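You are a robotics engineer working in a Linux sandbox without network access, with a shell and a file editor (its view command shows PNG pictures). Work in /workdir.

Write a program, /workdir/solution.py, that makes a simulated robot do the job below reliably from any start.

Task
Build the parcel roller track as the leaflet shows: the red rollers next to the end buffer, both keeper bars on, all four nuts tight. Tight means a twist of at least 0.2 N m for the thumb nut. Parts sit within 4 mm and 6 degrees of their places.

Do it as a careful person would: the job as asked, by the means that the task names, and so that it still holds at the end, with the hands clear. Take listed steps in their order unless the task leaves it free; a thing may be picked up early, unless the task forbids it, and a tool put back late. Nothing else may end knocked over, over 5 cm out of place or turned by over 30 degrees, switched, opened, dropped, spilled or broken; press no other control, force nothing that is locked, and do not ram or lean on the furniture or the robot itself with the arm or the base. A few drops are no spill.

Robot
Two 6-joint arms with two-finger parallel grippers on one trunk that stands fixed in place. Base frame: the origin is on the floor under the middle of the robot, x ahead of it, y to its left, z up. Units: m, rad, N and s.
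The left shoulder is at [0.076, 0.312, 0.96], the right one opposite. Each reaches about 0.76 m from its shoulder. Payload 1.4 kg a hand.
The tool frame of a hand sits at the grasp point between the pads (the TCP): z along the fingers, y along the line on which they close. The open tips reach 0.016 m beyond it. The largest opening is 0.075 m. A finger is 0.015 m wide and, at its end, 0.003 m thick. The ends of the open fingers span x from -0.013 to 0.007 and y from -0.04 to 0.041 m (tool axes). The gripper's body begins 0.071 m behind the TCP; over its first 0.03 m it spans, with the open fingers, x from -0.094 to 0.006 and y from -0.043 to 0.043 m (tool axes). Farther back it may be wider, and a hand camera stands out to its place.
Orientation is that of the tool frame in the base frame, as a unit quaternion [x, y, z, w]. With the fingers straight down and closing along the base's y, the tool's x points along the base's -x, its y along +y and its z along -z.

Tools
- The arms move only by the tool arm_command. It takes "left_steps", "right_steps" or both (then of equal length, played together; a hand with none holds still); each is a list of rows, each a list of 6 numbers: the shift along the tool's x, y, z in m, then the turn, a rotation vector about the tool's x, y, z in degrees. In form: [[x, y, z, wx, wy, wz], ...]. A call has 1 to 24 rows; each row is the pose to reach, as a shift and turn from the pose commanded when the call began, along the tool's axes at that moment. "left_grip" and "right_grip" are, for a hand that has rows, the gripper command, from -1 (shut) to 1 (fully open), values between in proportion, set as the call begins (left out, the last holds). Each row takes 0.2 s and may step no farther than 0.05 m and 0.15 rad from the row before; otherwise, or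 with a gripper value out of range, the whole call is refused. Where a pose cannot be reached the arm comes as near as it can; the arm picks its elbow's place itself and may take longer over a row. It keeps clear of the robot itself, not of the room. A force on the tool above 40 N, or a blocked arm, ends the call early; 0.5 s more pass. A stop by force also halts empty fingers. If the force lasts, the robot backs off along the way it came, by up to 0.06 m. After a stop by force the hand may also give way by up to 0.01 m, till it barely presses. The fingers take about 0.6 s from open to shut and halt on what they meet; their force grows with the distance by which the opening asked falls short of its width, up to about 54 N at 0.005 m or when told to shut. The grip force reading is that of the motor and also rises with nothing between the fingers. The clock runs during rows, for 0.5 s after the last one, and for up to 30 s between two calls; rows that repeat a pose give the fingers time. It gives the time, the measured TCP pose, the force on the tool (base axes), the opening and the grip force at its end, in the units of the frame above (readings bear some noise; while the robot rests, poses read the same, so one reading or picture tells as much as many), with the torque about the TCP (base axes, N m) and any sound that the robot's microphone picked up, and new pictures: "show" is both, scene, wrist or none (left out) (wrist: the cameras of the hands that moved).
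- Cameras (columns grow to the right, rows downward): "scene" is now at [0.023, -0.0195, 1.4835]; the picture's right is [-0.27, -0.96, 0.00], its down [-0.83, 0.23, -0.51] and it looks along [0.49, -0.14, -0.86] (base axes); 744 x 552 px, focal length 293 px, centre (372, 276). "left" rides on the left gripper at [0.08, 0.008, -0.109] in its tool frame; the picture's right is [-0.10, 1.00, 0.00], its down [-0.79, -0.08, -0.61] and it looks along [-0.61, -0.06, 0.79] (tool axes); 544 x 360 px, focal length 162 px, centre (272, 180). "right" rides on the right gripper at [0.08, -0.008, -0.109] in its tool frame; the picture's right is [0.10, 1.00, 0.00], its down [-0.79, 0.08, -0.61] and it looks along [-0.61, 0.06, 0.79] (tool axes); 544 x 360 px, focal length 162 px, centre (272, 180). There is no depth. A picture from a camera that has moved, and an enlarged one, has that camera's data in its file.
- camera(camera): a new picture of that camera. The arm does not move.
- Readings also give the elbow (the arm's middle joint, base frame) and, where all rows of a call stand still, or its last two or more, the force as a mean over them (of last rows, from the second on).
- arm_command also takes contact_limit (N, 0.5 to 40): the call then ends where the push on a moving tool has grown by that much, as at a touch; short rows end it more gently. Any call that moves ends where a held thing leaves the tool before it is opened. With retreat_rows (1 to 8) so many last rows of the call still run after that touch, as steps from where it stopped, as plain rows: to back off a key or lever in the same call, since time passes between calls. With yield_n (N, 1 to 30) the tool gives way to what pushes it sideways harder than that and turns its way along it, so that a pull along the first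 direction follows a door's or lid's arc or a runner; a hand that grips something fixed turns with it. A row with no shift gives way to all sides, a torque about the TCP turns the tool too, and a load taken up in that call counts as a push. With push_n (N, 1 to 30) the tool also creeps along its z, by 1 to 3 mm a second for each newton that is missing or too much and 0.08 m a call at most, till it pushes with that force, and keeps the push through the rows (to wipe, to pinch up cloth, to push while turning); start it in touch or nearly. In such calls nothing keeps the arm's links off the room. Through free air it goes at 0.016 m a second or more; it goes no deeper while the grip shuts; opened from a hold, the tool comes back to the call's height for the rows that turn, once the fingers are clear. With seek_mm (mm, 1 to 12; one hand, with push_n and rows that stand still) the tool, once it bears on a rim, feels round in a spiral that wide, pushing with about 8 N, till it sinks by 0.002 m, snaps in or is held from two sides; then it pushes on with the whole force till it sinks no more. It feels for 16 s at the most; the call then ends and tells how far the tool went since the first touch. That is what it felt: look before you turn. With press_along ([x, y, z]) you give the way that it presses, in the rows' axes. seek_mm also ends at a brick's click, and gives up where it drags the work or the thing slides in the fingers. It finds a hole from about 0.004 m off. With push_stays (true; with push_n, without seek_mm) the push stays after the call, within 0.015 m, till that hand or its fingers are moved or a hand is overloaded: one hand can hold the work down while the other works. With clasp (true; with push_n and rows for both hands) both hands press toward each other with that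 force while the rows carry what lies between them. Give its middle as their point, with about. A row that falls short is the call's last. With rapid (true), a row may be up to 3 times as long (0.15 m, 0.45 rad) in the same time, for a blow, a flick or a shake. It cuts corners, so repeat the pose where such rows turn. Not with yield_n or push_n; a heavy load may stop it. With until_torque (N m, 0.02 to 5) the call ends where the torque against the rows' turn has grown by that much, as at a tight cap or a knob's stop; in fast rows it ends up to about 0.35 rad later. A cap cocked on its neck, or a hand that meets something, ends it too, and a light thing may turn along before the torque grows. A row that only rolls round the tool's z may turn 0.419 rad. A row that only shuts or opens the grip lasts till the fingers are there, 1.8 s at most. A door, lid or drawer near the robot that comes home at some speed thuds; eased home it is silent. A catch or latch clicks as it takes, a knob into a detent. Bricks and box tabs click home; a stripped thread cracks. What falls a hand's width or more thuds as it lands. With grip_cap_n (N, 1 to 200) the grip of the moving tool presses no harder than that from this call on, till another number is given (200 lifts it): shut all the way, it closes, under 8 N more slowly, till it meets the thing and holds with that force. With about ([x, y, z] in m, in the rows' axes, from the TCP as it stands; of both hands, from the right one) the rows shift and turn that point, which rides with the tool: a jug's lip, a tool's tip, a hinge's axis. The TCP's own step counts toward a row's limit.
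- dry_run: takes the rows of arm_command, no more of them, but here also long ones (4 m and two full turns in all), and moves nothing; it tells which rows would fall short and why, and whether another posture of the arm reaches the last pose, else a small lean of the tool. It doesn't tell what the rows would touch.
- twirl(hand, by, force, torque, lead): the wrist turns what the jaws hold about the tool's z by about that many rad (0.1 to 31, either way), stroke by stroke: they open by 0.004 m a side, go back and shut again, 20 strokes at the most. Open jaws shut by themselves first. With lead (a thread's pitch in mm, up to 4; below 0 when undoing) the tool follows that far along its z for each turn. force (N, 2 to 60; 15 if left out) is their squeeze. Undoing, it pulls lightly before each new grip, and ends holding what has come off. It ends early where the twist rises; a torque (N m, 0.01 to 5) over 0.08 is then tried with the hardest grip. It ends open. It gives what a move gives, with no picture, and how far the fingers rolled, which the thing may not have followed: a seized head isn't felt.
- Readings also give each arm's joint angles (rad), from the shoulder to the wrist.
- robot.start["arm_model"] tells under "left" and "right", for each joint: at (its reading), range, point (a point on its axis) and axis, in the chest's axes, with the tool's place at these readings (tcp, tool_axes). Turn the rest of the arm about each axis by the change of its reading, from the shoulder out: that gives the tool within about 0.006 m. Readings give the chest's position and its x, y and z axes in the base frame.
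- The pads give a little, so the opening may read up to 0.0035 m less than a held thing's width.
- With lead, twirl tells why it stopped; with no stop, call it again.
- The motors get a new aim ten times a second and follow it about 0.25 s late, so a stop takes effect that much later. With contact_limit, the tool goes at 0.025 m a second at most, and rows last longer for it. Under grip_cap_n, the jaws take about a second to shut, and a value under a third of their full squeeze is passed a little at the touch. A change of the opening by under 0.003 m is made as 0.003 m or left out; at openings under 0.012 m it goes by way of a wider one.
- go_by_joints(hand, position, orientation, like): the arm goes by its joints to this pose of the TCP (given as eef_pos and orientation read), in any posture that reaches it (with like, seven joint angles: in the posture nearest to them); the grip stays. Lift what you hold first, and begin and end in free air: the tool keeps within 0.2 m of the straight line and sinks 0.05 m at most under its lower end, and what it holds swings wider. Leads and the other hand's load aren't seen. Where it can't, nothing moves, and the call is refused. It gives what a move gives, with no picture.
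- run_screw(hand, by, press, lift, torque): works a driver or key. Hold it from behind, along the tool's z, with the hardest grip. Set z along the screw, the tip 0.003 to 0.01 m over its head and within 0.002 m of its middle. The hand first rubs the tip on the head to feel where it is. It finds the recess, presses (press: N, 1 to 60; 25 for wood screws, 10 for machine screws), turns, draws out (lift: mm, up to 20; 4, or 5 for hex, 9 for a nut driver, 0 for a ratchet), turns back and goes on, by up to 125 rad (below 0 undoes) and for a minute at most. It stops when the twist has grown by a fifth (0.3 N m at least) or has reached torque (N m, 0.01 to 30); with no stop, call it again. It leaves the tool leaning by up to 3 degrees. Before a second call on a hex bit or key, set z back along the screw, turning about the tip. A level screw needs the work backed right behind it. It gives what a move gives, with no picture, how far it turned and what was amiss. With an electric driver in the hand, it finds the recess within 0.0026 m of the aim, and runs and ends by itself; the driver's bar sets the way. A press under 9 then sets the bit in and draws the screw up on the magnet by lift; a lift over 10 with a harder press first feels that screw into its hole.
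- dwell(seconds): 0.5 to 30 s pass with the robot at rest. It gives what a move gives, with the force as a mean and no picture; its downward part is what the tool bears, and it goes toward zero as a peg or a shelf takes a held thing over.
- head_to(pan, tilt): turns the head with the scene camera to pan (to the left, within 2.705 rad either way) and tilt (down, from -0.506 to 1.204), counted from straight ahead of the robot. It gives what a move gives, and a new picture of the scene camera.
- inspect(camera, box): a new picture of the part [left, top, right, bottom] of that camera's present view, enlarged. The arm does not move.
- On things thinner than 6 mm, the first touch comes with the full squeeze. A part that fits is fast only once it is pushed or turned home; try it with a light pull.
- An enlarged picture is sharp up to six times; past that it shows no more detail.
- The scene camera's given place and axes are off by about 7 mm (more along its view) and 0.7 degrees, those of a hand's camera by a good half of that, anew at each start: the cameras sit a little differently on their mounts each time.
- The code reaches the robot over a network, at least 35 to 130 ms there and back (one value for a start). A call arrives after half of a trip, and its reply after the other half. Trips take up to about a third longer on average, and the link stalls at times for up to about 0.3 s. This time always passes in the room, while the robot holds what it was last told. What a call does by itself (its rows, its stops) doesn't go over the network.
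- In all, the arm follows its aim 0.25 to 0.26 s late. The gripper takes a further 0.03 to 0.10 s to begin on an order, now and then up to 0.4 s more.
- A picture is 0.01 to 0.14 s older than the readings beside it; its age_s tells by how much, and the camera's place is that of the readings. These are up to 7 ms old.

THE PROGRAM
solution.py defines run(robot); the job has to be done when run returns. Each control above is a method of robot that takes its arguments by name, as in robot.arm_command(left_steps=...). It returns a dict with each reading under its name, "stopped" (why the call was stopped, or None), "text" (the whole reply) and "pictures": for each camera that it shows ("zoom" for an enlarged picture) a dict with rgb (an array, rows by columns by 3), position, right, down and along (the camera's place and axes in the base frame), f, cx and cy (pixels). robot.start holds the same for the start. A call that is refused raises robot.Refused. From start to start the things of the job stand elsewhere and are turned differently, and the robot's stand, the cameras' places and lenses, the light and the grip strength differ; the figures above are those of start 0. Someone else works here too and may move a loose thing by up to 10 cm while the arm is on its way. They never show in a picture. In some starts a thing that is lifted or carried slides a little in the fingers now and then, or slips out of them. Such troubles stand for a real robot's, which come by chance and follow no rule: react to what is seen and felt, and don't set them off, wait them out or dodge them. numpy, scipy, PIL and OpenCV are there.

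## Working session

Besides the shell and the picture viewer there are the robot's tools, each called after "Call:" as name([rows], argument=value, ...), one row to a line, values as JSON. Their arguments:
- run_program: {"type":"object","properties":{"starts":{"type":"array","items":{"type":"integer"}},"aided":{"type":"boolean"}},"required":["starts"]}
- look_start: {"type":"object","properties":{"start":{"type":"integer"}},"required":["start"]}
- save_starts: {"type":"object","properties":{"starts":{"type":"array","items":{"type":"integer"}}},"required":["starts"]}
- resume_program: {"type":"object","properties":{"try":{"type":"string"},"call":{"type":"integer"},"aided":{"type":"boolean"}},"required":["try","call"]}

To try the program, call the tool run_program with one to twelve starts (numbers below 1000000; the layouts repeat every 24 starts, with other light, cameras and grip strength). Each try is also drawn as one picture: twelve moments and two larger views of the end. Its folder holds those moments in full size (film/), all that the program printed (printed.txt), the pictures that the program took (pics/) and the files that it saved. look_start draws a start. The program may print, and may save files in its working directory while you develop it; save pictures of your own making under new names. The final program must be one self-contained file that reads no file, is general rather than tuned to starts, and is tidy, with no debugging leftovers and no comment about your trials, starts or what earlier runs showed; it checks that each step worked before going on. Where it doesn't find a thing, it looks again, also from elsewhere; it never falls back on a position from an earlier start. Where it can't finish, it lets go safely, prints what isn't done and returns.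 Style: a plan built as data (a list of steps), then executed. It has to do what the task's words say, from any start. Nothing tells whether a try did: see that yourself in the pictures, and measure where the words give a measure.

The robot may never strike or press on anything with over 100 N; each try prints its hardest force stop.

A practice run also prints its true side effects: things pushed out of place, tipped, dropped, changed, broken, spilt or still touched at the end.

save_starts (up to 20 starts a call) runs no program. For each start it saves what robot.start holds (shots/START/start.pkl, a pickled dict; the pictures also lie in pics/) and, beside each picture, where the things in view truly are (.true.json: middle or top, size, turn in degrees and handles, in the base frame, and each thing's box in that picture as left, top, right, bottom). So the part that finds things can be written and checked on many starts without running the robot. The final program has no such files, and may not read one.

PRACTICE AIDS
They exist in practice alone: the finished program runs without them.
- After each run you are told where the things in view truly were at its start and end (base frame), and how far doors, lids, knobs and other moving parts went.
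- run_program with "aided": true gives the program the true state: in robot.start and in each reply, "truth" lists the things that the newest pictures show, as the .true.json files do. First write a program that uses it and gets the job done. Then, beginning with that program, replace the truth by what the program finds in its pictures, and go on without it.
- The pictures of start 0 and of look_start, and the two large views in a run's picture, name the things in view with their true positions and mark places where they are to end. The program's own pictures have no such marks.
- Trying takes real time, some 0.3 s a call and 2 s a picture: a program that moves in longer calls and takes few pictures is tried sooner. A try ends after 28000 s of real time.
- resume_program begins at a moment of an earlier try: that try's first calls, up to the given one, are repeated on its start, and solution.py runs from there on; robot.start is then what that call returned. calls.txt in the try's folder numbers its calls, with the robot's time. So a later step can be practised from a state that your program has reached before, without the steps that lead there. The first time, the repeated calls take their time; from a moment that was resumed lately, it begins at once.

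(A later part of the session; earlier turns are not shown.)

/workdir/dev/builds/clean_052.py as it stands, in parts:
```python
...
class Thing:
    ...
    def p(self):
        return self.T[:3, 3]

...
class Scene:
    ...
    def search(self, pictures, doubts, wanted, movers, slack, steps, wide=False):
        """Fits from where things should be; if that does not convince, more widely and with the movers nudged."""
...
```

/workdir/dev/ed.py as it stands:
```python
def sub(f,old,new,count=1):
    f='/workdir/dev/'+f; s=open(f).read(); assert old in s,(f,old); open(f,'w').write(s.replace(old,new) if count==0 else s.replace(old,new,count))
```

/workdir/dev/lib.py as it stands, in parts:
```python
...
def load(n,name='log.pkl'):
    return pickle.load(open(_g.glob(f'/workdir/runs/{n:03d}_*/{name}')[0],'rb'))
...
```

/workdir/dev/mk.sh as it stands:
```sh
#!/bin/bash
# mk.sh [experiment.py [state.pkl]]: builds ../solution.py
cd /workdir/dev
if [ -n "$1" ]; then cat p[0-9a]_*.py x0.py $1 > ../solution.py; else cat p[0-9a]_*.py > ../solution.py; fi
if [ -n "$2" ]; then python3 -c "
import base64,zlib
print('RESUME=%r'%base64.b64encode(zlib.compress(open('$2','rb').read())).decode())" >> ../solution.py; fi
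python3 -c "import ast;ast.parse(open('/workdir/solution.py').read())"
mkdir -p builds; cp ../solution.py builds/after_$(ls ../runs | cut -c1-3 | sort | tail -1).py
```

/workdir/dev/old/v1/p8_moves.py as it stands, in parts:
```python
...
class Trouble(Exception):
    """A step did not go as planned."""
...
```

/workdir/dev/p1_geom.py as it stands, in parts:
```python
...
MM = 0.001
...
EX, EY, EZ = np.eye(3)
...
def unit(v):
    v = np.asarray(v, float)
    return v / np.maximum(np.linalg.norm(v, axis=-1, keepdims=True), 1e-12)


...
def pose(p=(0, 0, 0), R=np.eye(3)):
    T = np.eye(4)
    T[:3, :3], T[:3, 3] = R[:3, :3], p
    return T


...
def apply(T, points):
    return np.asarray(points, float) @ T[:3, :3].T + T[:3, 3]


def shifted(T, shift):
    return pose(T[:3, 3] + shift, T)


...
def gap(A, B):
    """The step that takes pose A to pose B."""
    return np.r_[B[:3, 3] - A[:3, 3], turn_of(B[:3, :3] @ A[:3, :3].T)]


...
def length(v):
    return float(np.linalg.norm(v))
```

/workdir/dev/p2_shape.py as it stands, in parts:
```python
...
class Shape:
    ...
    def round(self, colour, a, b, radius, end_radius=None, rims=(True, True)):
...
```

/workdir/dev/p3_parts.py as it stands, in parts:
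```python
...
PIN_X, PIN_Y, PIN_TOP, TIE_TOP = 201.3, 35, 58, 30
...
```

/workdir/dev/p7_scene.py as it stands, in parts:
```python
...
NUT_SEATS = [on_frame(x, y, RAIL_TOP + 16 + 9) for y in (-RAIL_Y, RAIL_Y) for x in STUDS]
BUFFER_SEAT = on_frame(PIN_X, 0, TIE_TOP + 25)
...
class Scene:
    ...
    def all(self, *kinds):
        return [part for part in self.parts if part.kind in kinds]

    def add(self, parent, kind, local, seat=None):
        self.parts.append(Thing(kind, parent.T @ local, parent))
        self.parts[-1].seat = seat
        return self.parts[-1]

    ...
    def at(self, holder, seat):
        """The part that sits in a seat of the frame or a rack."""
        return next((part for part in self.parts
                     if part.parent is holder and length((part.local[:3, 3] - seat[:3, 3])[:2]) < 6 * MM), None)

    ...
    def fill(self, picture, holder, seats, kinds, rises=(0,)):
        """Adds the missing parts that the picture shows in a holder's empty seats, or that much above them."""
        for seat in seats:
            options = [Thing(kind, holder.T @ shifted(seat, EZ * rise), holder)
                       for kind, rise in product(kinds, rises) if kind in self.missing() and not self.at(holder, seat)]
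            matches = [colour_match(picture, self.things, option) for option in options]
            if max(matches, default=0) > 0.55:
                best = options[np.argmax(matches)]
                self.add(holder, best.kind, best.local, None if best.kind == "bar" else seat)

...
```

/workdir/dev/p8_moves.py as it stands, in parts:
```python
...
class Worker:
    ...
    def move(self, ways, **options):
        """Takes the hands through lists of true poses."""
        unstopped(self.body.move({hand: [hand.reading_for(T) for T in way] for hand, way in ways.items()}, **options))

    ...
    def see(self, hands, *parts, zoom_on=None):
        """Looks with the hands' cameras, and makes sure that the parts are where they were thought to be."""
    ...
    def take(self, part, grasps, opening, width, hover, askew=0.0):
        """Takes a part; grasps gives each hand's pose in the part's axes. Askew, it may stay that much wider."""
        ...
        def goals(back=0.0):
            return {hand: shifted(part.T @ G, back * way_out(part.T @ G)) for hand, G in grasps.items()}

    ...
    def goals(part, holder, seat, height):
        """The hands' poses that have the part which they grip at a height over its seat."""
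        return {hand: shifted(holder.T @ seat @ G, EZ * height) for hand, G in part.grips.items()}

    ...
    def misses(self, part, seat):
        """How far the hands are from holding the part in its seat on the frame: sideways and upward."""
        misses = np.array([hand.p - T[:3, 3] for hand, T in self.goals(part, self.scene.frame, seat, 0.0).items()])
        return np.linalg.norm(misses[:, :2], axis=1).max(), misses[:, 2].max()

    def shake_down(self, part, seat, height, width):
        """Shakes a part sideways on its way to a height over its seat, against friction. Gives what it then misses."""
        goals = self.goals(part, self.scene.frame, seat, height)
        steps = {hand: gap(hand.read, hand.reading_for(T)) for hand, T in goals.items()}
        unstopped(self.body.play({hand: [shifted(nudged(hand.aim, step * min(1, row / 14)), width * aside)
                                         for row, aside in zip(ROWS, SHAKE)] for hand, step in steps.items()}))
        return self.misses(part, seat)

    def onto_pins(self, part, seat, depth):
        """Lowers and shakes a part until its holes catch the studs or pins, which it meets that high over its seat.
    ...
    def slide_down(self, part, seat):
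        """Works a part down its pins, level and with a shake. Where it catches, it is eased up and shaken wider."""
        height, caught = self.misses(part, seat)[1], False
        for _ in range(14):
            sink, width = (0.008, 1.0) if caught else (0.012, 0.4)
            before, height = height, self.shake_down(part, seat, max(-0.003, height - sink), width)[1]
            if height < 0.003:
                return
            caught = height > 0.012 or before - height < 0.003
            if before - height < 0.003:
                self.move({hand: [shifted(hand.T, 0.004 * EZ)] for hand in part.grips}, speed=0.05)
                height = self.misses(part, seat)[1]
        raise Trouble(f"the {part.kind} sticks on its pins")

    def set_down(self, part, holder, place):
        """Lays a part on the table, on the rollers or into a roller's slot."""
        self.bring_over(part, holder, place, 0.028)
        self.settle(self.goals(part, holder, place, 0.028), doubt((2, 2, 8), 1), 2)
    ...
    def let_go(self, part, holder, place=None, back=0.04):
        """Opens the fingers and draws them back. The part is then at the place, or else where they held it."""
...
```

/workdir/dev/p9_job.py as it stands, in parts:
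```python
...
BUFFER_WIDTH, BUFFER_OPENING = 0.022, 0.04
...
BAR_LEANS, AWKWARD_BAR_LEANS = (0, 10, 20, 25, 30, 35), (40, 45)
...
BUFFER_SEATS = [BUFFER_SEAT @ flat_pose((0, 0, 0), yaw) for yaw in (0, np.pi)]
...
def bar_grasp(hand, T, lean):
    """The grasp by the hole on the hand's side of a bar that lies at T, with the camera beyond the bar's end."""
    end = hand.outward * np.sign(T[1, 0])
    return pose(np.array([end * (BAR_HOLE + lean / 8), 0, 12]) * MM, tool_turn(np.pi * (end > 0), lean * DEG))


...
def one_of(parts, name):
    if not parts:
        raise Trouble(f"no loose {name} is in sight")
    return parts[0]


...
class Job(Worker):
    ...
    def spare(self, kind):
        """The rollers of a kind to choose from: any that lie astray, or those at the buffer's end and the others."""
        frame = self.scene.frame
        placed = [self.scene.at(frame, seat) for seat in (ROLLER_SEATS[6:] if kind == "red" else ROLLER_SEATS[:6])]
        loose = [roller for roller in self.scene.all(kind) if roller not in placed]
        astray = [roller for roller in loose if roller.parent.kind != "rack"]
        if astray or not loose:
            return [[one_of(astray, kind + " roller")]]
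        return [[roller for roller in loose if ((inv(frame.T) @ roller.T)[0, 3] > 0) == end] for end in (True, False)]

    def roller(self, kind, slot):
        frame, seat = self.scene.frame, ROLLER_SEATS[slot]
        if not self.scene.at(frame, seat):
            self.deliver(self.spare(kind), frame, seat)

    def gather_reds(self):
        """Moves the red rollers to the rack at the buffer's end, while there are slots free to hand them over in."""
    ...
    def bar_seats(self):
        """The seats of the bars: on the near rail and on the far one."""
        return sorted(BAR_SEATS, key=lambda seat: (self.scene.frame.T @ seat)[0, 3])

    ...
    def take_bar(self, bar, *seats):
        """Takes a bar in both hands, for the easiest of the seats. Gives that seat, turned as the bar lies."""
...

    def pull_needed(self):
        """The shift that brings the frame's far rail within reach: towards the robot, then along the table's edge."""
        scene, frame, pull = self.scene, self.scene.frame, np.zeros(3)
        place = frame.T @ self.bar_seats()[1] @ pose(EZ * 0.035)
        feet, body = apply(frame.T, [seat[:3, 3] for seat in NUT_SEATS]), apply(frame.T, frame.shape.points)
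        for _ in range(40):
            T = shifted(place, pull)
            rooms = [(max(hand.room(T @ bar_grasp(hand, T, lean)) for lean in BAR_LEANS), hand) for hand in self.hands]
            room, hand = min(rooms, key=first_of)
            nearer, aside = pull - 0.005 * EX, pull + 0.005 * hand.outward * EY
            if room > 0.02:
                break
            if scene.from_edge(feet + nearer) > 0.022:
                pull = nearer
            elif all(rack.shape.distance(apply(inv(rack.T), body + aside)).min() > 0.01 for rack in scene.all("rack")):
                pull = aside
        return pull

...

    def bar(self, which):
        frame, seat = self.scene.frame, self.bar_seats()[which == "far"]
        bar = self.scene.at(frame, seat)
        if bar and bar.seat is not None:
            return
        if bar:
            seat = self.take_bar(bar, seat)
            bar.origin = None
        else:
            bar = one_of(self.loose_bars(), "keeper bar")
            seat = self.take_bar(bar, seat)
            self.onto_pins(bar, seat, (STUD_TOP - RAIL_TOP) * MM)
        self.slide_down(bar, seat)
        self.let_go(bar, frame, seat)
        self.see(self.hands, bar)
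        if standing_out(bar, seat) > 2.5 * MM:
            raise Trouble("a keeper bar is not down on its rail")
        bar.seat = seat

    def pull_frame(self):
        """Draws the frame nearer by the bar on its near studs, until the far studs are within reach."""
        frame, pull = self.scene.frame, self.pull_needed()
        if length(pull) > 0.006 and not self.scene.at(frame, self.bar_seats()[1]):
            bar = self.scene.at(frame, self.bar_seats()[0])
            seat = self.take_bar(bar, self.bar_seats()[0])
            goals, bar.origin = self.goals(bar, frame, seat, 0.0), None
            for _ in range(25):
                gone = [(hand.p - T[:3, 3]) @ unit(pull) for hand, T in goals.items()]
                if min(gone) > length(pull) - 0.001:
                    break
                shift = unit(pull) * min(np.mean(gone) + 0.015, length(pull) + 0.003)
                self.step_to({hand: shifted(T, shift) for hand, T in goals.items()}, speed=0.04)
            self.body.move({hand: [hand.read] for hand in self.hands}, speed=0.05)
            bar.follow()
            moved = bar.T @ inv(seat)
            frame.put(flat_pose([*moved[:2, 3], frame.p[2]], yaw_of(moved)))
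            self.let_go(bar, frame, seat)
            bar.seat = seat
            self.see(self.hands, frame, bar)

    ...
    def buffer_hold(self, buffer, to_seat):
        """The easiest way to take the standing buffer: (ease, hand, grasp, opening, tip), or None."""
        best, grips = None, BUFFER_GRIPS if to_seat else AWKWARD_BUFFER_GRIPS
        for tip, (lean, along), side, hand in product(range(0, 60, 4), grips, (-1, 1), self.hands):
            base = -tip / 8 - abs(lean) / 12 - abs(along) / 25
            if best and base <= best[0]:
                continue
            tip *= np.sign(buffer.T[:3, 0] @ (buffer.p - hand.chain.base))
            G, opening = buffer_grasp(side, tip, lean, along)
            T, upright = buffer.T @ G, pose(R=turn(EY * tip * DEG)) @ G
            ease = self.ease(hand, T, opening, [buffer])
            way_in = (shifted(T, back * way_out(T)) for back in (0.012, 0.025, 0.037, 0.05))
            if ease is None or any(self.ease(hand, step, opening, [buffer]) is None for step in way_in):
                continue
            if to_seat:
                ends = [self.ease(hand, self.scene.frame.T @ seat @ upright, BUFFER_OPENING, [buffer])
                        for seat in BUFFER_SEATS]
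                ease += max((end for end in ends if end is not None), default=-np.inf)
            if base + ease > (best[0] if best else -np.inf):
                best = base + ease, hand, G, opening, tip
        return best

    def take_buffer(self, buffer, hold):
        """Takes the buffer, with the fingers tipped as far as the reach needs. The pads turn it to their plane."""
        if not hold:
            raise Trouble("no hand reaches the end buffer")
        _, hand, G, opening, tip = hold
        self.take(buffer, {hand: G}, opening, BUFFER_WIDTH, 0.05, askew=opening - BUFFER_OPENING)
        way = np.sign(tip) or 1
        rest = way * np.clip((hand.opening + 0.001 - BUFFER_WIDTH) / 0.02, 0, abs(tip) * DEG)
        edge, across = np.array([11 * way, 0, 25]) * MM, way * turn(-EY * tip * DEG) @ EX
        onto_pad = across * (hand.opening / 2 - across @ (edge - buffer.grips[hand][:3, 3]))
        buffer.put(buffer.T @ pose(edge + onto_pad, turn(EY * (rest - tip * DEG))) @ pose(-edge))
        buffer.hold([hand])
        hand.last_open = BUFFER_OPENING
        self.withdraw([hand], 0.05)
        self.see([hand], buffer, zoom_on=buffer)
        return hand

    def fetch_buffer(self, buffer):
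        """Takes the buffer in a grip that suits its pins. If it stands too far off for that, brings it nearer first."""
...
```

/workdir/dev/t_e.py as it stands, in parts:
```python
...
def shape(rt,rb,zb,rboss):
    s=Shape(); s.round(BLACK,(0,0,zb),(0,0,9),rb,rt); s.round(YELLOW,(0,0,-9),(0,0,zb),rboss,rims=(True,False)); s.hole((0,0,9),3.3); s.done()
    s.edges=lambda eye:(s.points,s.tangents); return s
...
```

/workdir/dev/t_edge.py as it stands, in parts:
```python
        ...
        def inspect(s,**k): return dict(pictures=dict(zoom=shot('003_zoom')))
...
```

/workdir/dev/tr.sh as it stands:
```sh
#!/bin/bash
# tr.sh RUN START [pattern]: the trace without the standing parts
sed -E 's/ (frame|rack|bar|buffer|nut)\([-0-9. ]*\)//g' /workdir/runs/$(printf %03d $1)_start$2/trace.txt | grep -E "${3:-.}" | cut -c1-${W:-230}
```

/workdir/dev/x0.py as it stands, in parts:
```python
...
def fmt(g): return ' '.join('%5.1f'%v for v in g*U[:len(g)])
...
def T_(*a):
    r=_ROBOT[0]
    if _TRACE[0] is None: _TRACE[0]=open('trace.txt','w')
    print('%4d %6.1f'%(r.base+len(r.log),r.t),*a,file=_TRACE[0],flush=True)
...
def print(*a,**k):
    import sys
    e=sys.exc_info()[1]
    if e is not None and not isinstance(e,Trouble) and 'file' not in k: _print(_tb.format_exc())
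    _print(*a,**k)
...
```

```bash
cd /workdir/dev; W=250 ./tr.sh 53 214 | sed -n '/MARK near keeper/,$p'
```

```text
 190  258.2 MARK near keeper bar
 190  258.2 take left tilt 36 right tilt 8
 193  261.7   look l[  0.7  -0.8   1.1   0.1   0.1  -0.2] r[ -0.8  -1.1   1.6  -0.1  -0.3  -0.1] frame 423/524 rack 15/15 rack 0/0 bar 163/163 bar 182/203
 196  265.8   taken [ -1.9   0.2   1.4   0.1   0.1  -0.2] 0.0157 [  0.7  -0.0  -0.1   0.2  -0.0   0.1] 0.0157
 200  269.1   look l[ -0.3  -0.0  -0.6  -0.0  -0.0   0.2] r[ -2.2   0.1   2.0   0.2   0.3  -0.1] frame 443/547 rack 0/0 rack 2/12 bar 70/73[ -0.7  -0.5  -1.3  -0.2   0.1   0.4] bar 174/188
 201  271.0   miss  -0.1   1.0  36.5 F [-0.2 -0.1 -0.3] |  -1.0   1.5  36.6 F [ 1.2  0.  -0.2]
 205  271.0   look l[  0.6   0.9   0.3  -0.0   0.2  -0.2] r[  0.3  -0.5  -0.3   0.1   0.1   0.2] frame 490/662 rack 0/0 rack 41/55 bar 208/240[ -0.3   0.4   0.8  -0.2   0.1  -0.1] bar 525/556
 206  273.7   miss   1.0   0.9  32.8 F [-3.3  2.4  0.5] |   0.3   1.3  33.3 F [-0.9  0.1 -0.4]
 207  274.7   miss   2.0  -0.1  28.3 F [-0.8  1.4  7.2] |   1.8  -0.0  28.0 F [ 0.3 -1.2  0.7]
 208  280.1   miss   4.5  -4.2  28.2 F [-3.1  1.   1.8] |   5.0  -2.4  27.7 F [ 2.1 -0.6  3.9]
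 210  282.6   miss   1.0  -1.7  40.3 F [-5.3  2.6 -0.6] |  -1.0  -1.6  38.4 F [ 1.3 -1.1 -2.4]
 214  282.6   look l[ -0.0   0.4   0.5  -0.1  -0.0   0.1] r[  0.3   0.1   0.4   0.1  -0.1  -0.0] frame 499/668 rack 0/0 rack 49/61 bar 197/225[  2.0  -0.5   2.6   0.5   1.0  -0.1] bar 530/560
 215  285.3   miss   0.5   0.0  34.3 F [ 1.4 -1.2  0. ] |   0.8  -0.2  35.6 F [ 4.  -0.3 -1. ]
 216  286.3   miss   0.3   0.9  25.9 F [ 0.1 -1.9  1.1] |  -0.4   0.0  26.8 F [-5.4  1.  -0.4]
 217  291.7   miss  -0.7   1.0  18.3 F [ 2.4 -0.5 -0.8] |  -0.2   0.3  19.4 F [ 2.5  0.9 -1. ]
 217  291.7   miss  -0.7   1.0  18.3 F [ 2.4 -0.5 -0.8] |  -0.2   0.3  19.4 F [ 2.5  0.9 -1. ]
 218  297.1   miss   0.3   0.9   7.0 F [-2.4 -0.1  0. ] |  -1.3   0.2  10.4 F [-0.2  0.3 -0.2]
 219  302.5   miss   0.1   0.5   0.2 F [-1.9  0.1  0.9] |  -0.1   1.1  -1.2 F [ 0.9 -0.8  2.4]
 219  302.5   let go bar [  0.1   0.5   0.2   0.2   0.1   0.0] F [-1.9  0.1  0.9] [ -0.1   1.1  -1.2   0.2   0.4   0.2] F [ 0.9 -0.8  2.4]
 223  304.9   look l[ -0.7  -0.6  -1.5   0.1  -0.3   0.2] r[  0.8  -0.3   0.5  -0.2   0.1  -0.0] frame 389/495 rack 0/0 rack 0/2 bar 77/85 bar 151/162
 223  304.9 MARK draw the frame within reach
 223  304.9   pull needed [-0.09  0.    0.  ]
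 223  304.9 take left tilt 20 right tilt 20
 226  307.6   look l[  1.2  -0.3   1.6   0.0  -0.0  -0.1] r[ -1.3   0.3  -0.2  -0.5  -0.5   0.0] frame 463/537 rack 3/3 rack 2/5 bar 104/113 bar 154/163
 228  310.9   taken [  0.0   0.0  -0.4   0.4  -0.0  -0.1] 0.0157 [ -1.0  -0.0  -0.7   0.0  -0.2   0.2] 0.0157
 250  333.7 STOP stopped in row 1 (right hand): the arm was blocked (hand on something outside); the commanded pose is now the measured one
 250  333.7 TROUBLE a move was stopped in row 1 (right hand): the arm was blocked (hand on something outside); the commanded pose is now the measured one
 250  333.7 MARK free hands
 250  333.7   let go bar 
 258  344.2 survey missing [] | load ste ste red ste ste ste red ste bar bar
 260  350.7   look r[  1.0  -0.3  -2.9   0.8   0.4  -0.1] frame 156/203 bar 385/403[ -1.3   1.8   1.4   1.1   0.0  -0.2] bar 135/276 rack 186/242
 260  350.7   examined steel(0.454 -0.129 0.780 -88) frame
 262  352.9   look r[  1.1   0.4  -1.9   0.0   0.2   0.0] frame 173/216 bar 355/373 bar 123/216 rack 195/251
 262  352.9   examined steel(0.452 -0.084 0.780 -88) frame
 264  356.2   look r[ -3.2   0.6   3.6  -0.2  -0.4   0.0] frame 168/278 bar 343/363 bar 174/363 rack 187/236
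 264  356.2   examined red(0.462 -0.309 0.780 -88) frame
 266  359.8   look r[  0.4  -1.8  -1.9  -0.0   0.3  -0.1] frame 158/195 bar 295/322 bar 164/187 rack 191/236
 266  359.8   examined steel(0.451 -0.038 0.780 -88) frame
 268  362.7   look r[ -0.6   1.4   1.2  -0.0  -0.4  -0.1] frame 160/227 bar 420/439 bar 208/474
 268  362.7   examined steel(0.458 -0.219 0.780 -88) frame
 270  367.0   look r[ -0.3   0.1  -0.2   0.1   0.0   0.1] frame 152/201 bar 413/435 bar 211/472
 270  367.0   examined steel(0.459 -0.173 0.773 -88 FALLEN 3) table
 272  371.4   look r[ -0.2   0.1   1.1  -0.1   0.0   0.0] frame 148/215 bar 296/316[  1.6   0.1   0.7  -0.1  -0.1  -0.0] bar 123/311 rack 180/214
 272  371.4   examined red(0.464 -0.354 0.780 -88) frame
 274  373.7   look r[  0.5   0.1  -0.3   0.1   0.0  -0.1] frame 168/216 bar 398/419[ -1.8   0.0  -0.1  -0.0  -0.0  -0.0] bar 172/434
 274  373.7   examined steel(0.460 -0.264 0.780 -88) frame
 274  373.7   pull needed [-0.005  0.     0.   ]
 274  373.7 MARK far keeper bar
 274  373.7 take left tilt 36 right tilt 2
 277  380.7   look l[ -0.4   1.2  -0.4  -0.0   0.0  -0.2] r[  0.1   0.7   0.4  -0.4  -0.2   0.2] frame 350/432 bar 148/157[  3.7  -0.2   0.2   0.1   0.1   0.4] bar 83/101 rack 0/0 rack 10/15
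 282  386.4   taken [  0.1  -0.0  -0.4  -0.2  -0.0   0.3] 0.0157 [  0.5   0.0  -1.4   0.1   0.1  -0.1] 0.0157
 286  389.3   look l[ -0.1  -0.1   0.1   0.1   0.3  -0.1] r[  6.0   2.6  -6.5   0.5  -0.1   0.2] frame 260/330 bar 60/65[ -0.9   0.2  -1.6  -0.7  -0.3   0.4] bar 198/213 rack 0/0 rack 3/4
 287  391.9   miss   0.6   1.3  36.6 F [ 2.4 -1.  -0.1] |   0.3   3.9  32.7 F [ 5.5 -0.5 -0.2]
 291  391.9   look l[ -0.0   0.7  -0.5  -0.0   0.1   0.3] r[  1.5  -2.3  -1.1  -0.2   1.2  -0.2] frame 289/413 bar 183/230[  2.3   0.5   1.3   1.3   0.8  -1.0] bar 270/290 rack 0/0 rack 30/43
 292  394.6   miss  -0.1   0.1  26.5 F [-1.9  2.5 -0.4] |   0.1  -1.9  26.8 F [ 5.2  0.1 -0.9]
 293  395.4   miss   1.5  -0.1  26.7 F [ 4.1 -1.3  0.3] |   0.3  -1.6  26.0 F [ 4.5 -1.1  3.1]
 294  400.8   miss   2.4  -1.2  28.8 F [2.8 0.2 1.2] |   2.4  -1.6  28.5 F [ 1.3 -0.6 -0.8]
 296  403.2   miss  -1.0   1.9  41.4 F [-1.4 -0.2 -1.1] |  -1.9  -0.6  39.5 F [-7.1  0.9 -1.1]
 300  403.2   look l[ -0.3  -1.1   0.2  -0.1  -0.0  -0.0] r[ -0.7   1.4   2.1  -0.0  -0.2   0.2] frame 360/448 bar 184/228[  0.1   0.3  -1.0  -0.3  -0.2   0.0] bar 275/295 rack 0/0 rack 49/64
 301  406.0   miss   0.5   0.2  31.9 F [-0.9  1.1 -0.4] |   0.1   0.8  32.5 F [-2.   0.1 -1. ]
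 302  406.8   miss   0.4   0.1  23.2 F [-6.   3.6 -0.9] |  -0.4   0.1  24.2 F [-3.9  1.   0.4]
 303  412.2   miss  -0.4  -0.3  14.4 F [ 2.3 -0.8 -1.4] |  -0.6   1.3  14.4 F [-0.7  0.  -0.7]
 303  412.2   miss  -0.4  -0.3  14.4 F [ 2.3 -0.8 -1.4] |  -0.6   1.3  14.4 F [-0.7  0.  -0.7]
 304  417.6   miss   0.2  -0.7   4.4 F [ 3.6 -2.5 -1.3] |  -0.4   0.8   2.0 F [ 3.7  0.1 -0.7]
 305  423.0   miss   0.7  -0.3   0.4 F [ 3.4 -2.   0.1] |   0.5  -0.2   1.3 F [ 3.7  1.1 -0.7]
 305  423.0   let go bar [  0.7  -0.3   0.4  -0.3  -0.4   0.0] F [ 3.4 -2.   0.1] [  0.5  -0.2   1.3   0.1  -0.4   0.1] F [ 3.7  1.1 -0.7]
 309  425.2   look l[ -1.0   0.1  -0.8  -0.0   0.0  -0.1] r[  0.9  -0.4  -1.2   0.0  -0.0  -0.1] frame 246/294 bar 51/65[  1.6   0.2  -0.3  -0.0   0.0  -0.0] bar 195/209 rack 0/0 rack 40/41
```

```bash
cd /workdir/dev; cat > t_pull.py <<'E'
import pickle,sys,numpy as np,glob,os
np.set_printoptions(precision=1,suppress=True,linewidth=200)
def span(d):
    marks=[(int(l.split()[0]),l.split('MARK ')[1].strip()) for l in open(d+'/trace.txt') if ' MARK ' in l]
    for (a,n),(b,_) in zip(marks,marks[1:]):
        if n.startswith('draw the frame'): return a-marks[0][0],b-marks[0][0]
def show(d):
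    L=pickle.load(open(d+'/log.pkl','rb'))['log']; a,b=span(d)
    for i in range(a,b):
        c=L[i]; r=c['reply']
        if c['name']!='arm_command': continue
        print(i+1,*[f"{s[0]} {np.array(r[s+'_eef_pos'])*1000} F {np.array(r[s+'_force'])} cmd {np.array(c['args'].get(s+'_steps',[[0]*6])[-1])*[1000,1000,1000,1,1,1]}" for s in ('left','right')])
if __name__=='__main__':
    for d in sys.argv[1:]: print(d); show('/workdir/runs/'+d)
E
python3 t_pull.py 053_start214 051_start41 | cut -c1-230
```

```text
053_start214
224 l [459.8 -11.8 837.8] F [ 0.6 -0.1  2.1] cmd [ 4.8  0.5  9.2 -0.1 16.  -0.1] r [ 458.5 -385.7  832.6] F [0. 0. 0.] cmd [  0.5   2.2  12.6   1.  -21.   -0.1]
227 l [459.4  -9.2 806.1] F [ 1.4 -2.8  1. ] cmd [14.5  0.8 29.4  0.   0.2 -0.7] r [ 460.6 -385.8  800.5] F [-2.3  1.1  1.2] cmd [ 9.2 -5.6 30.  -0.3 -0.9  0.1]
228 l [458.3 -10.  804.7] F [-1.2  0.6  0.3] cmd [0. 0. 0. 0. 0. 0.] r [ 459.8 -385.3  800.2] F [-1.4  1.2  0.5] cmd [0. 0. 0. 0. 0. 0.]
229 l [456.1 -10.7 805.8] F [ 6.7 -2.2  1.7] cmd [  0.2 -15.7   0.5   0.1   0.    0.1] r [ 457.4 -384.7  799.5] F [0.7 1.  1.2] cmd [ 0.4 14.6  1.8 -0.  -0.  -0. ]
230 l [454.  -10.1 804.7] F [-2.5  3.2  1.1] cmd [  1.2 -15.5   1.3   2.8   0.6  -0.9] r [ 456.1 -384.6  799.1] F [2.3 1.6 0.2] cmd [ 0.7 14.2  0.9 -2.1 -0.1  0.5]
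231 l [453.5 -10.2 805.6] F [ 6.5 -1.   0.2] cmd [  0.5 -15.2   1.2   2.7   0.2  -0.8] r [ 455.6 -385.1  799.6] F [11.5  0.  -2.2] cmd [ 0.8 14.7  1.1 -2.7 -0.5  0.8]
232 l [452.7 -10.6 805.5] F [ 8.1  0.6 -0.5] cmd [  1.1 -15.    2.7   2.7   0.4  -0.9] r [ 454.7 -385.4  799.8] F [13.6  1.  -1.9] cmd [ 0.7 14.4  2.4 -3.1 -0.2  1. ]
233 l [452.  -11.  805.4] F [11.1 -0.8  0.8] cmd [  1.7 -14.9   3.2   2.9   0.6  -0.9] r [ 454.  -385.   799.2] F [8.  1.1 0. ] cmd [ 0.8 14.1  3.5 -3.  -0.3  1.1]
234 l [450.7 -11.2 805.5] F [12.4  0.4  0.5] cmd [  2.2 -14.7   3.8   3.1   0.7  -1.1] r [ 453.2 -385.1  799.7] F [13.6  3.   0.8] cmd [ 1.2 14.1  3.5 -3.   0.1  1.3]
235 l [447.  -11.8 806. ] F [11.3  0.6  2. ] cmd [  2.7 -14.1   4.5   2.7   0.6  -1. ] r [ 449.2 -384.8  799.6] F [16.1  1.9  1.3] cmd [ 1.6 13.9  4.8 -2.8  0.   1.4]
236 l [424.1 -13.9 804.3] F [10.4  0.8  1.9] cmd [  3.7 -13.9   5.6   2.4   0.6  -0.9] r [ 429.2 -387.3  801.2] F [10.   1.7  3.8] cmd [ 2.1 13.5  5.3 -2.5  0.1  1.2]
237 l [407.9 -14.9 804.2] F [7.2 0.8 1.3] cmd [  5.5 -13.    3.6  -1.2   0.7   0.3] r [ 414.  -387.4  799.5] F [12.8 -0.5  3.5] cmd [ 0.4 13.4  8.9  1.  -0.5 -0.2]
238 l [394.7 -13.6 804.8] F [11.  -1.8 -3.1] cmd [  6.5 -12.9   2.9  -0.2   0.1   0.3] r [ 398.8 -385.7  799.9] F [13.6  0.2  7.3] cmd [-0.3 14.6  7.8 -0.5 -0.5  0.5]
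239 l [382.5 -13.5 804.5] F [10.7 -0.5  0.7] cmd [  5.7 -13.7   4.2  -0.3   0.6   0.1] r [ 390.2 -385.8  799.1] F [10.6 -0.5  6.8] cmd [ 1.1 13.2  7.3 -0.1 -0.5  0. ]
240 l [369.9 -13.7 805. ] F [11.4 -2.1  0.3] cmd [  5.4 -12.3   3.4   0.6   1.    0.1] r [ 379.9 -385.5  799.4] F [13.6  1.1  9.6] cmd [ 1.  15.1  7.6 -0.9 -0.5  0.9]
241 l [369.9 -13.2 804.7] F [12.2 -2.7  0.4] cmd [ 6.  -3.5  0.5  0.9  0.8 -0.1] r [ 379.3 -384.8  798.9] F [17.3  0.5 10. ] cmd [ 0.5  9.7  5.6 -1.2 -0.3  1.1]
242 l [369.9 -12.9 805. ] F [16.8 -6.  -1.7] cmd [ 5.4 -3.6  0.5  0.8  0.6 -0.3] r [ 378.8 -384.4  798.9] F [15.2  1.7 11.1] cmd [ 1.1  9.3  4.8 -2.2 -0.4  1.1]
243 l [369.9 -12.2 804.2] F [ 8.2 -2.7 -0.2] cmd [ 5.2 -3.5  1.   0.9  0.5 -0.5] r [ 378.3 -384.2  798.9] F [15.8  3.7 11.8] cmd [ 1.6  8.6  4.8 -2.1 -0.3  1.1]
244 l [369.7 -12.2 804.2] F [ 9.5 -4.1  0.3] cmd [ 4.3 -3.7  0.5  1.2  0.9 -0.7] r [ 378.  -383.8  799.1] F [19.8  2.5 14.5] cmd [ 1.8  8.   4.7 -2.2 -0.   1.2]
245 l [369.6 -12.2 804.3] F [11.3 -3.2 -0.2] cmd [ 4.4 -3.5  0.6  0.9  1.  -0.9] r [ 377.2 -384.   799.1] F [20.6  4.5 19.2] cmd [ 1.9  7.3  5.  -2.1 -0.   1.1]
246 l [369.2 -11.3 803.6] F [13.2 -6.   0.7] cmd [ 4.4 -3.3  0.8  0.6  0.7 -0.8] r [ 375.6 -383.1  796.5] F [20.5  2.4 19.5] cmd [ 2.   6.6  4.8 -2.  -0.   1.2]
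247 l [367.7 -10.6 802.8] F [15.  -7.1  0. ] cmd [ 2.4 -4.3  1.   0.4  0.8 -0.5] r [ 375.3 -383.   796.9] F [20.5  4.6 19.6] cmd [ 1.5  6.8  1.9 -1.5  0.1  1.1]
248 l [368.2 -11.9 804.2] F [13.2 -3.8  1.7] cmd [ 1.4 -3.3 -0.2  0.2  0.6 -0.6] r [ 374.5 -383.2  796.5] F [23.4  5.2 19. ] cmd [ 2.   6.2  2.1 -1.3  0.3  1. ]
249 l [366.1 -10.8 803.2] F [14.1 -7.7  0. ] cmd [ 3.  -3.   1.   0.5  0.9 -0.5] r [ 374.1 -382.8  796.3] F [20.5  3.7 22.1] cmd [ 0.4  5.7  1.9 -1.3  0.6  1. ]
250 l [375.3 -14.1 805. ] F [ 1.5 -3.3  2.2] cmd [ 1.6 -1.7 -0.5  0.3  0.7 -0.3] r [ 385.9 -387.   798.6] F [ 3.7 -1.5  4.6] cmd [ 0.7  5.5  1.4 -1.3  0.7  0.9]
051_start41
226 l [461.  -15.1 841.7] F [ 4.9 -2.6  1.7] cmd [ 4.9  1.   7.4 -0.3 15.7  0. ] r [ 455.7 -391.9  835.4] F [0.6 0.3 0.7] cmd [  2.1   2.   13.5  -1.  -19.5  -0.8]
229 l [457.9 -13.6 835.7] F [-7.3  5.1 -1.4] cmd [ 1.7 -2.6  3.9  0.4  0.4 -0.1] r [ 455.2 -391.9  835. ] F [0.1 0.9 0.3] cmd [0 0 0 0 0 0]
230 l [459.5 -15.9 809.4] F [ 4.1 -3.  -0.1] cmd [ 9.1  0.9 26.7 -0.3 -0.1  0.1] r [ 454.9 -392.3  803.3] F [-0.8  1.1 -0.2] cmd [ 9.  -1.4 29.8 -0.  -0.5  0.2]
231 l [458.3 -15.6 808.4] F [ 1.4 -0.9  2.3] cmd [0. 0. 0. 0. 0. 0.] r [ 455.1 -392.1  803.5] F [ 0.1 -0.8  3.7] cmd [0. 0. 0. 0. 0. 0.]
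232 l [455.9 -16.2 809. ] F [ 3.6 -2.1  3.1] cmd [ -0.1 -15.5   0.2   0.   -0.   -0.1] r [ 452.8 -392.9  804.1] F [ 5.4 -0.2  0.5] cmd [ 1.5 14.8 -0.  -0.1  0.  -0. ]
233 l [454.5 -16.4 809.4] F [ 7.7 -1.9  0.4] cmd [  0.8 -15.3   0.5   2.4   0.4  -1. ] r [ 451.5 -393.3  803.7] F [ 6.9  0.2 -0.2] cmd [ 0.9 14.8  0.8 -2.4  0.1  0.6]
234 l [452.7 -16.1 808.8] F [0.1 4.5 0.2] cmd [  1.3 -15.2   1.5   2.9   0.7  -1. ] r [ 450.9 -393.4  803.9] F [ 9.5 -0.9  1.6] cmd [ 0.6 14.8  1.1 -2.7  0.1  0.8]
235 l [451.7 -16.7 808.9] F [6.  2.4 0.3] cmd [  1.1 -14.6   1.8   2.5   0.5  -0.8] r [ 450.4 -393.7  803.8] F [11.3  0.   2.3] cmd [ 0.8 15.3  2.1 -3.4 -0.2  0.9]
236 l [450.6 -17.  809.5] F [10.   0.4  1.3] cmd [  1.9 -14.2   2.2   2.8   0.6  -1. ] r [ 449.1 -394.2  803.3] F [9.2 2.4 0.2] cmd [ 0.8 15.4  3.  -3.2 -0.2  1.1]
237 l [447.8 -17.5 810.6] F [10.5 -1.4  2. ] cmd [  2.6 -14.    3.4   2.8   0.7  -0.8] r [ 447.7 -394.   803.5] F [9.5 2.3 0.3] cmd [ 0.5 15.2  3.5 -3.2 -0.1  1.2]
238 l [445.7 -18.2 811.5] F [12.7 -0.3 -0.8] cmd [  3.5 -12.8   4.8   2.7   0.7  -0.7] r [ 446.7 -394.8  803.5] F [14.1  1.3  0.9] cmd [ 1.2 15.6  4.7 -3.1 -0.1  1.4]
239 l [442.5 -18.3 811.2] F [11.5  0.4  1.5] cmd [  4.5 -11.8   5.9   2.3   0.5  -0.7] r [ 441.9 -394.5  803. ] F [16.9  1.5  2.1] cmd [ 0.9 15.8  5.9 -3.1 -0.1  1.4]
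240 l [410.5 -19.4 807.9] F [11.8 -0.7  2.1] cmd [  4.6 -12.3   6.4   2.1   0.6  -0.7] r [ 406.2 -395.9  802.1] F [7.7 0.3 4.3] cmd [ 1.4 14.9  5.9 -2.6 -0.1  1.2]
241 l [393.5 -19.9 807.9] F [14.3 -2.   2.4] cmd [  4.9 -15.3   4.7  -3.4   0.4   0.3] r [ 392.6 -396.5  802.3] F [13.2  0.2  0.2] cmd [ 0.3 13.6  5.6  3.3 -0.2 -1.4]
242 l [380.2 -19.2 808.1] F [10.8 -0.8  0.4] cmd [  5.1 -13.9   3.2  -0.3   0.3   0.2] r [ 379.4 -395.2  802. ] F [13.7 -2.4  0.7] cmd [ 0.  15.3  5.7  0.2 -0.3 -0.1]
243 l [365.2 -17.8 807.2] F [10.  -0.5  4. ] cmd [  4.  -10.4   2.5   0.2   0.4  -0. ] r [ 365.6 -395.2  802.9] F [10.   1.2  3.9] cmd [ 0.6 12.   3.7 -0.6 -0.6 -0.1]
244 l [371.  -17.9 808.6] F [ 4.7 -3.4  0.1] cmd [-33.3  71.9 -30.6 -16.2  -6.3   5.4] r [ 369.7 -395.3  803.7] F [-1.7  2.4 -0.3] cmd [ -0.5 -86.  -37.8  19.7   2.6  -7. ]
245 l [368.1 -16.5 807. ] F [0.4 0.6 0.2] cmd [0. 0. 0. 0. 0. 0.] r [ 370.3 -395.1  803.8] F [-0.9  1.3 -0.2] cmd [0. 0. 0. 0. 0. 0.]
246 l [367.3 -14.4 842.9] F [-2.4  1.3 -1.8] cmd [-13.7   2.4 -37.4  -0.3   0.1  -0.2] r [ 369.7 -394.1  840.6] F [-0.6  0.6 -1. ] cmd [-11.6  -2.8 -39.3   0.9  -0.   -0.5]
```

```bash
cd /workdir; cat > solution.py <<'E'
def run(robot):
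    r = robot.camera(camera="scene")
    for k in ("left_eef_pos", "left_orientation", "left_force", "left_opening", "right_eef_pos", "right_orientation", "right_force", "right_opening"):
        print(k, r.get(k, robot.start.get(k)))
    for t in r.get("truth", []):
        if "bar" in str(t):
            print(t)
    for side in ("left", "right"):
        robot.inspect(camera=side, box=[212, 110, 332, 190])
E
```

```text
(no output)
```

Call:
resume_program(try="052_start214", call=325, aided=true)

```text
start 214: the program ran to its end; ended at 482 s after 3 calls; force stops 0; side effects: keeper is still touched; picture: runs/054_start214/film.png
truly, at the start (base frame, m): steel roller middle [0.543, 0.235, 0.765], turned -96.0 degrees; steel roller middle [0.539, 0.19, 0.765], turned -96.0 degrees; steel roller middle [0.53, 0.1, 0.765], turned -96.0 degrees; steel roller middle [0.579, -0.507, 0.765], turned -84.0 degrees; steel roller middle [0.589, -0.597, 0.765], turned -84.0 degrees; steel roller middle [0.594, -0.641, 0.765], turned -84.0 degrees; brake roller middle [0.534, 0.145, 0.765], turned -96.0 degrees; brake roller middle [0.584, -0.552, 0.765], turned -84.0 degrees; keeper bar middle [0.357, -0.176, 0.748], turned -84.0 degrees; keeper bar middle [0.416, -0.198, 0.748], turned -88.0 degrees; end buffer middle [0.657, -0.393, 0.765], turned -4.0 degrees; thumb nut middle [0.359, 0.129, 0.749], turned 99.0 degrees; thumb nut middle [0.357, 0.077, 0.749], turned -130.0 degrees; thumb nut middle [0.45, -0.5, 0.749], turned 158.0 degrees; thumb nut middle [0.349, -0.513, 0.749], turned 2.0 degrees; pen tray middle [0.02, 0.586, 0.854], turned -44.0 degrees
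truly, at the end (base frame, m): steel roller middle [0.455, -0.132, 0.78], turned -89.0 degrees; steel roller middle [0.454, -0.088, 0.78], turned -89.0 degrees; steel roller middle [0.453, -0.043, 0.78], turned -89.0 degrees; steel roller middle [0.458, -0.268, 0.78], turned -88.0 degrees; steel roller middle [0.456, -0.177, 0.78], turned -88.0 degrees; steel roller middle [0.457, -0.222, 0.78], turned -88.0 degrees; brake roller middle [0.459, -0.312, 0.78], turned -89.0 degrees; brake roller middle [0.46, -0.357, 0.78], turned -89.0 degrees; keeper bar middle [0.531, -0.199, 0.793], turned -89.0 degrees; keeper bar middle [0.381, -0.202, 0.793], turned -89.0 degrees; end buffer middle [0.657, -0.393, 0.765], turned -4.0 degrees; thumb nut middle [0.359, 0.129, 0.749], turned 99.0 degrees; thumb nut middle [0.357, 0.077, 0.749], turned -130.0 degrees; thumb nut middle [0.45, -0.5, 0.749], turned 158.0 degrees; thumb nut middle [0.349, -0.513, 0.749], turned 2.0 degrees; track frame middle [0.456, -0.214, 0.777], turned -89.0 degrees
left_eef_pos [0.5251, -0.0103, 0.8177]
left_orientation [0.642, 0.676, -0.238, 0.273]
left_force [0.4, 0.0, 0.1]
left_opening 0.0153
right_eef_pos [0.5291, -0.3891, 0.8084]
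right_orientation [0.711, -0.7, -0.008, 0.059]
right_force [-0.4, -0.7, 0.2]
right_opening 0.0157
{'name': 'keeper bar', 'centre': [0.531, -0.199, 0.793], 'size': [0.396, 0.016, 0.016], 'yaw': -89.0, 'tilt': 0, 'foot_top_z': [0.785, 0.801]}
{'name': 'keeper bar', 'centre': [0.381, -0.202, 0.793], 'size': [0.396, 0.016, 0.016], 'yaw': -89.0, 'tilt': 0, 'foot_top_z': [0.785, 0.801]}
```

```bash
cd /workdir/dev; cp builds/clean_052.py ../solution.py; python3 - <<'E'
import glob,re,numpy as np
rows={'bar':[], 'buffer':[]}
for f in sorted(glob.glob('/workdir/runs/0[3-5]*/trace.txt')):
    L=open(f).read().splitlines()
    for i,l in enumerate(L):
        m=re.search(r'let go (bar|buffer) \[',l)
        if m and ' miss ' in L[i-1] and i+1<len(L) and ' look ' in L[i+1]:
            k=m.group(1); j=i-1; hs=[]
            while ' miss ' in L[j]:
                hs.append(max(float(p.split()[2]) for p in L[j].split('miss')[1].split('|'))); j-=1
            moved=re.findall(k+r' (\d+)/(\d+)(?:\[([^\]]*)\])?',L[i+1])
            rows[k].append((f.split('/')[-2],hs[::-1],moved))
for k,v in rows.items():
    print(k,len(v),'final height pct',np.percentile([r[1][-1] for r in v],[0,10,50,90,100]),'n shakes',np.bincount([len(r[1]) for r in v]))
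    for r in v:
        big=[m for m in r[2] if m[2] and abs(float(m[2].split()[2]))>1.3]
        if len(r[1])>8 or big: print('  ',r[0],r[1][2:],big)
E
for d in ../runs/04[0-9]_* ../runs/05[0-9]_*; do [ -f $d/trace.txt ] && awk -v d=$(basename $d) '/MARK draw the frame/{f=1} f&&/pull needed/{p=$5} f&&/taken/{a=$1} f&&/let go bar/{printf "%s:%s:%d ", d,p,$1-a; f=0}' $d/trace.txt; done
```

```text
bar 70 final height pct [-1.1  -0.5   0.4   1.52  2.9 ] n shakes [ 0  0  0  0  0 31 35  3  1]
buffer 28 final height pct [-3.7  -2.83 -1.65  1.09  2.5 ] n shakes [ 0  0  0  0  0  7 17  4]
   035_start100 [20.1, 20.1, 5.2, -2.3] [('185', '277', ' -0.6   0.3  -1.4  -0.2  -0.1   0.5')]
047_start120:0.055:12 047_start121:0.050:12 047_start122:0.065:12 047_start123:0.055:11 047_start124:0.060:13 047_start125:0.060:14 047_start126:0.055:12 047_start127:0.055:12 047_start128:0.080:12 047_start129:0.095:13 047_start130:0.055:11 047_start96:0.055:12 051_start40:[-0.13:16 051_start41:[-0.085:13 051_start64:[-0.13:17 051_start65:[-0.085:13 053_start214:[-0.09:22 
```

```bash
cd /workdir/dev; cat ed.py; cat > e_tmp.py <<'E'
from ed import sub
sub('p8_moves.py','''        """Works a part down its pins, level and with a shake. Where it catches, it is eased up and shaken wider."""
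        height, caught = self.misses(part, seat)[1], False
        for _ in range(14):
            sink, width = (0.008, 1.0) if caught else (0.012, 0.4)
            before, height = height, self.shake_down(part, seat, max(-0.003, height - sink), width)[1]
            if height < 0.003:
                return
            caught = height > 0.012 or before - height < 0.003
            if before - height < 0.003:
                self.move({hand: [shifted(hand.T, 0.004 * EZ)] for hand in part.grips}, speed=0.05)
                height = self.misses(part, seat)[1]
        raise Trouble(f"the {part.kind} sticks on its pins")
''','''        """Works a part down its pins, level and with a shake. Where it catches, it is eased up and shaken wider.

        If it keeps halting just short of its seat, it may well be down: that is left to the look that follows.
        """
        height, caught, halts = self.misses(part, seat)[1], False, 0
        for _ in range(14):
            sink, width = (0.008, 1.0) if caught else (0.012, 0.4)
            before, height = height, self.shake_down(part, seat, max(-0.003, height - sink), width)[1]
            if height < min(3 + halts, 6) * MM:
                return
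            caught = height > 0.012 or before - height < 0.003
            if before - height < 0.003:
                self.move({hand: [shifted(hand.T, 0.004 * EZ)] for hand in part.grips}, speed=0.05)
                height, halts = self.misses(part, seat)[1], halts + 1
        raise Trouble(f"the {part.kind} sticks on its pins")
''')
sub('p9_job.py','''    def pull_needed(self):
        """The shift that brings the frame's far rail within reach: towards the robot, then along the table's edge."""
        scene, frame, pull = self.scene, self.scene.frame, np.zeros(3)
        place = frame.T @ self.bar_seats()[1] @ pose(EZ * 0.035)
        feet, body = apply(frame.T, [seat[:3, 3] for seat in NUT_SEATS]), apply(frame.T, frame.shape.points)
        for _ in range(40):
            T = shifted(place, pull)
            rooms = [(max(hand.room(T @ bar_grasp(hand, T, lean)) for lean in BAR_LEANS), hand) for hand in self.hands]
            room, hand = min(rooms, key=first_of)
''','''    def far_room(self, hand, pull):
        """The reach that a hand has to spare over the far rail, with the frame shifted by pull."""
        T = shifted(self.scene.frame.T @ self.bar_seats()[1], pull + 0.035 * EZ)
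        return max(hand.room(T @ bar_grasp(hand, T, lean)) for lean in BAR_LEANS)

    def pull_needed(self):
        """The shift that brings the frame's far rail within reach: towards the robot, then along the table's edge."""
        scene, frame, pull = self.scene, self.scene.frame, np.zeros(3)
        feet, body = apply(frame.T, [seat[:3, 3] for seat in NUT_SEATS]), apply(frame.T, frame.shape.points)
        for _ in range(40):
            room, hand = min(((self.far_room(hand, pull), hand) for hand in self.hands), key=first_of)
''')
sub('p9_job.py','''            for _ in range(25):
                gone = [(hand.p - T[:3, 3]) @ unit(pull) for hand, T in goals.items()]
                if min(gone) > length(pull) - 0.001:
                    break
                shift = unit(pull) * min(np.mean(gone) + 0.015, length(pull) + 0.003)
''','''            spare = np.clip([self.far_room(hand, pull) - 0.025 for hand in goals], 0.001, 0.015)
            for _ in range(25):
                gone = np.array([hand.p - T[:3, 3] for hand, T in goals.items()]) @ unit(pull)
                if min(gone + spare) > length(pull):
                    break
                shift = unit(pull) * min(gone.mean() + 0.015, length(pull) + 0.003)
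''')
sub('p9_job.py','''    def bar(self, which):
''','''    def bring_home(self, part, seat, back):
        """Works a part down its pins and lets go of it. A close look then has to show it down in its seat."""
        hands, part.origin = list(part.grips), None
        self.slide_down(part, seat)
        self.let_go(part, self.scene.frame, seat, back)
        self.see(hands, part, zoom_on=part)
        if standing_out(part, seat) > 3 * MM:
            raise Trouble(f"the {part.kind} is not down in its seat")
        part.seat = seat

    def bar(self, which):
''')
sub('p9_job.py','''            seat = self.take_bar(bar, seat)
            bar.origin = None
        else:''','''            seat = self.take_bar(bar, seat)
        else:''')
sub('p9_job.py','''        self.slide_down(bar, seat)
        self.let_go(bar, frame, seat)
        self.see(self.hands, bar)
        if standing_out(bar, seat) > 2.5 * MM:
            raise Trouble("a keeper bar is not down on its rail")
        bar.seat = seat
''','''        self.bring_home(bar, seat, 0.04)
''')
sub('p9_job.py','''        for tip, (lean, along), side, hand in product(range(0, 60, 4), grips, (-1, 1), self.hands):
''','''        tips = range(0, 60, 4) if buffer.parent is self.scene.table else (0,)
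        for tip, (lean, along), side, hand in product(tips, grips, (-1, 1), self.hands):
''')
sub('p9_job.py','''        frame = self.scene.frame
        if not self.scene.at(frame, BUFFER_SEAT):
            buffer = one_of(self.scene.all("buffer"), "end buffer")
            hand = self.fetch_buffer(buffer)
            seat = max(BUFFER_SEATS, key=lambda seat: hand.room(frame.T @ seat @ buffer.grips[hand]))
            self.onto_pins(buffer, seat, (PIN_TOP - TIE_TOP) * MM)
            self.slide_down(buffer, seat)
            self.let_go(buffer, frame, seat, 0.045)
            self.see([hand], buffer, zoom_on=buffer)
''','''        frame = self.scene.frame
        buffer = self.scene.at(frame, BUFFER_SEAT)
        if buffer and buffer.seat is not None:
            return
        if buffer:
            seat = max(BUFFER_SEATS, key=lambda seat: seat[:3, 0] @ buffer.local[:3, 0])
            self.grip_buffer(buffer, self.buffer_hold(buffer, to_seat=True))
        else:
            buffer = one_of(self.scene.all("buffer"), "end buffer")
            hand = self.fetch_buffer(buffer)
            seat = max(BUFFER_SEATS, key=lambda seat: hand.room(frame.T @ seat @ buffer.grips[hand]))
            self.onto_pins(buffer, seat, (PIN_TOP - TIE_TOP) * MM)
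        self.bring_home(buffer, seat, 0.045)
''')
sub('p9_job.py','''    def take_buffer(self, buffer, hold):
        """Takes the buffer, with the fingers tipped as far as the reach needs. The pads turn it to their plane."""
        if not hold:
            raise Trouble("no hand reaches the end buffer")
        _, hand, G, opening, tip = hold
        self.take(buffer, {hand: G}, opening, BUFFER_WIDTH, 0.05, askew=opening - BUFFER_OPENING)
''','''    def grip_buffer(self, buffer, hold):
        if not hold:
            raise Trouble("no hand reaches the end buffer")
        _, hand, G, opening, tip = hold
        self.take(buffer, {hand: G}, opening, BUFFER_WIDTH, 0.05, askew=opening - BUFFER_OPENING)
        return hand, tip

    def take_buffer(self, buffer, hold):
        """Lifts the buffer, with the fingers tipped as far as the reach needs. The pads turn it to their plane."""
        hand, tip = self.grip_buffer(buffer, hold)
''')
sub('p7_scene.py','''None if best.kind == "bar" else seat)''','''None if best.kind in ("bar", "buffer") else seat)''')
E
python3 e_tmp.py; awk 'length>120' p*.py
cat >> x0.py <<'E'
_so=standing_out
def standing_out(part,seat):
    v=_so(part,seat); T_('  standing out',part.kind,'%.1f'%(v/MM),fmt(gap(seat,part.local))); return v
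E
cat > e22.py <<'E'
# every first look at a bar or the buffer is made to fail, and the first hold reads 4.5 mm high
_so2=standing_out; _SEEN=set()
def standing_out(part,seat):
    key=(part.kind,round(seat[1,3],2)); v=_so2(part,seat)
    if key not in _SEEN: _SEEN.add(key); return 0.01
    return v
E
./mk.sh e22.py; export OMP_NUM_THREADS=1 OPENBLAS_NUM_THREADS=1; python3 dry.py; timeout 300 python3 sim.py "[16,22,3]" | cut -c1-200
```

```text
def sub(f,old,new,count=1):
    f='/workdir/dev/'+f; s=open(f).read(); assert old in s,(f,old); open(f,'w').write(s.replace(old,new) if count==0 else s.replace(old,new,count))
16 0.588 -0.209 rollers 10 bar -0:-35,0:0 n n bar 8:-35,-8:0 pull -125,40 bar 0:-35,0:-20 bar 0:-35,0:-20 n l10/180 n r10/180 n l35/125 n r10/180 buffer 44:-20 | 27s tight: steel5=12 thumb4=8 
22 0.520 -0.206 rollers 9 bar 0:-35,0:0 bar 8:-35,-8:0 pull -70,0 bar 0:-20,0:-20 bar 0:-35,0:-20 n l10/180 n r10/180 n l35/115 n r10/180 buffer 24:0 | 16s tight:  
3 0.547 -0.108 rollers 10 bar 0:-20,0:0 bar 0:0,0:0 pull -70,0 bar 0:-20,0:-20 bar 0:-35,0:-20 n l10/180 n r10/180 n l30/135 n r20/180 buffer -36:-20 | 17s tight:  first call arm_command
```

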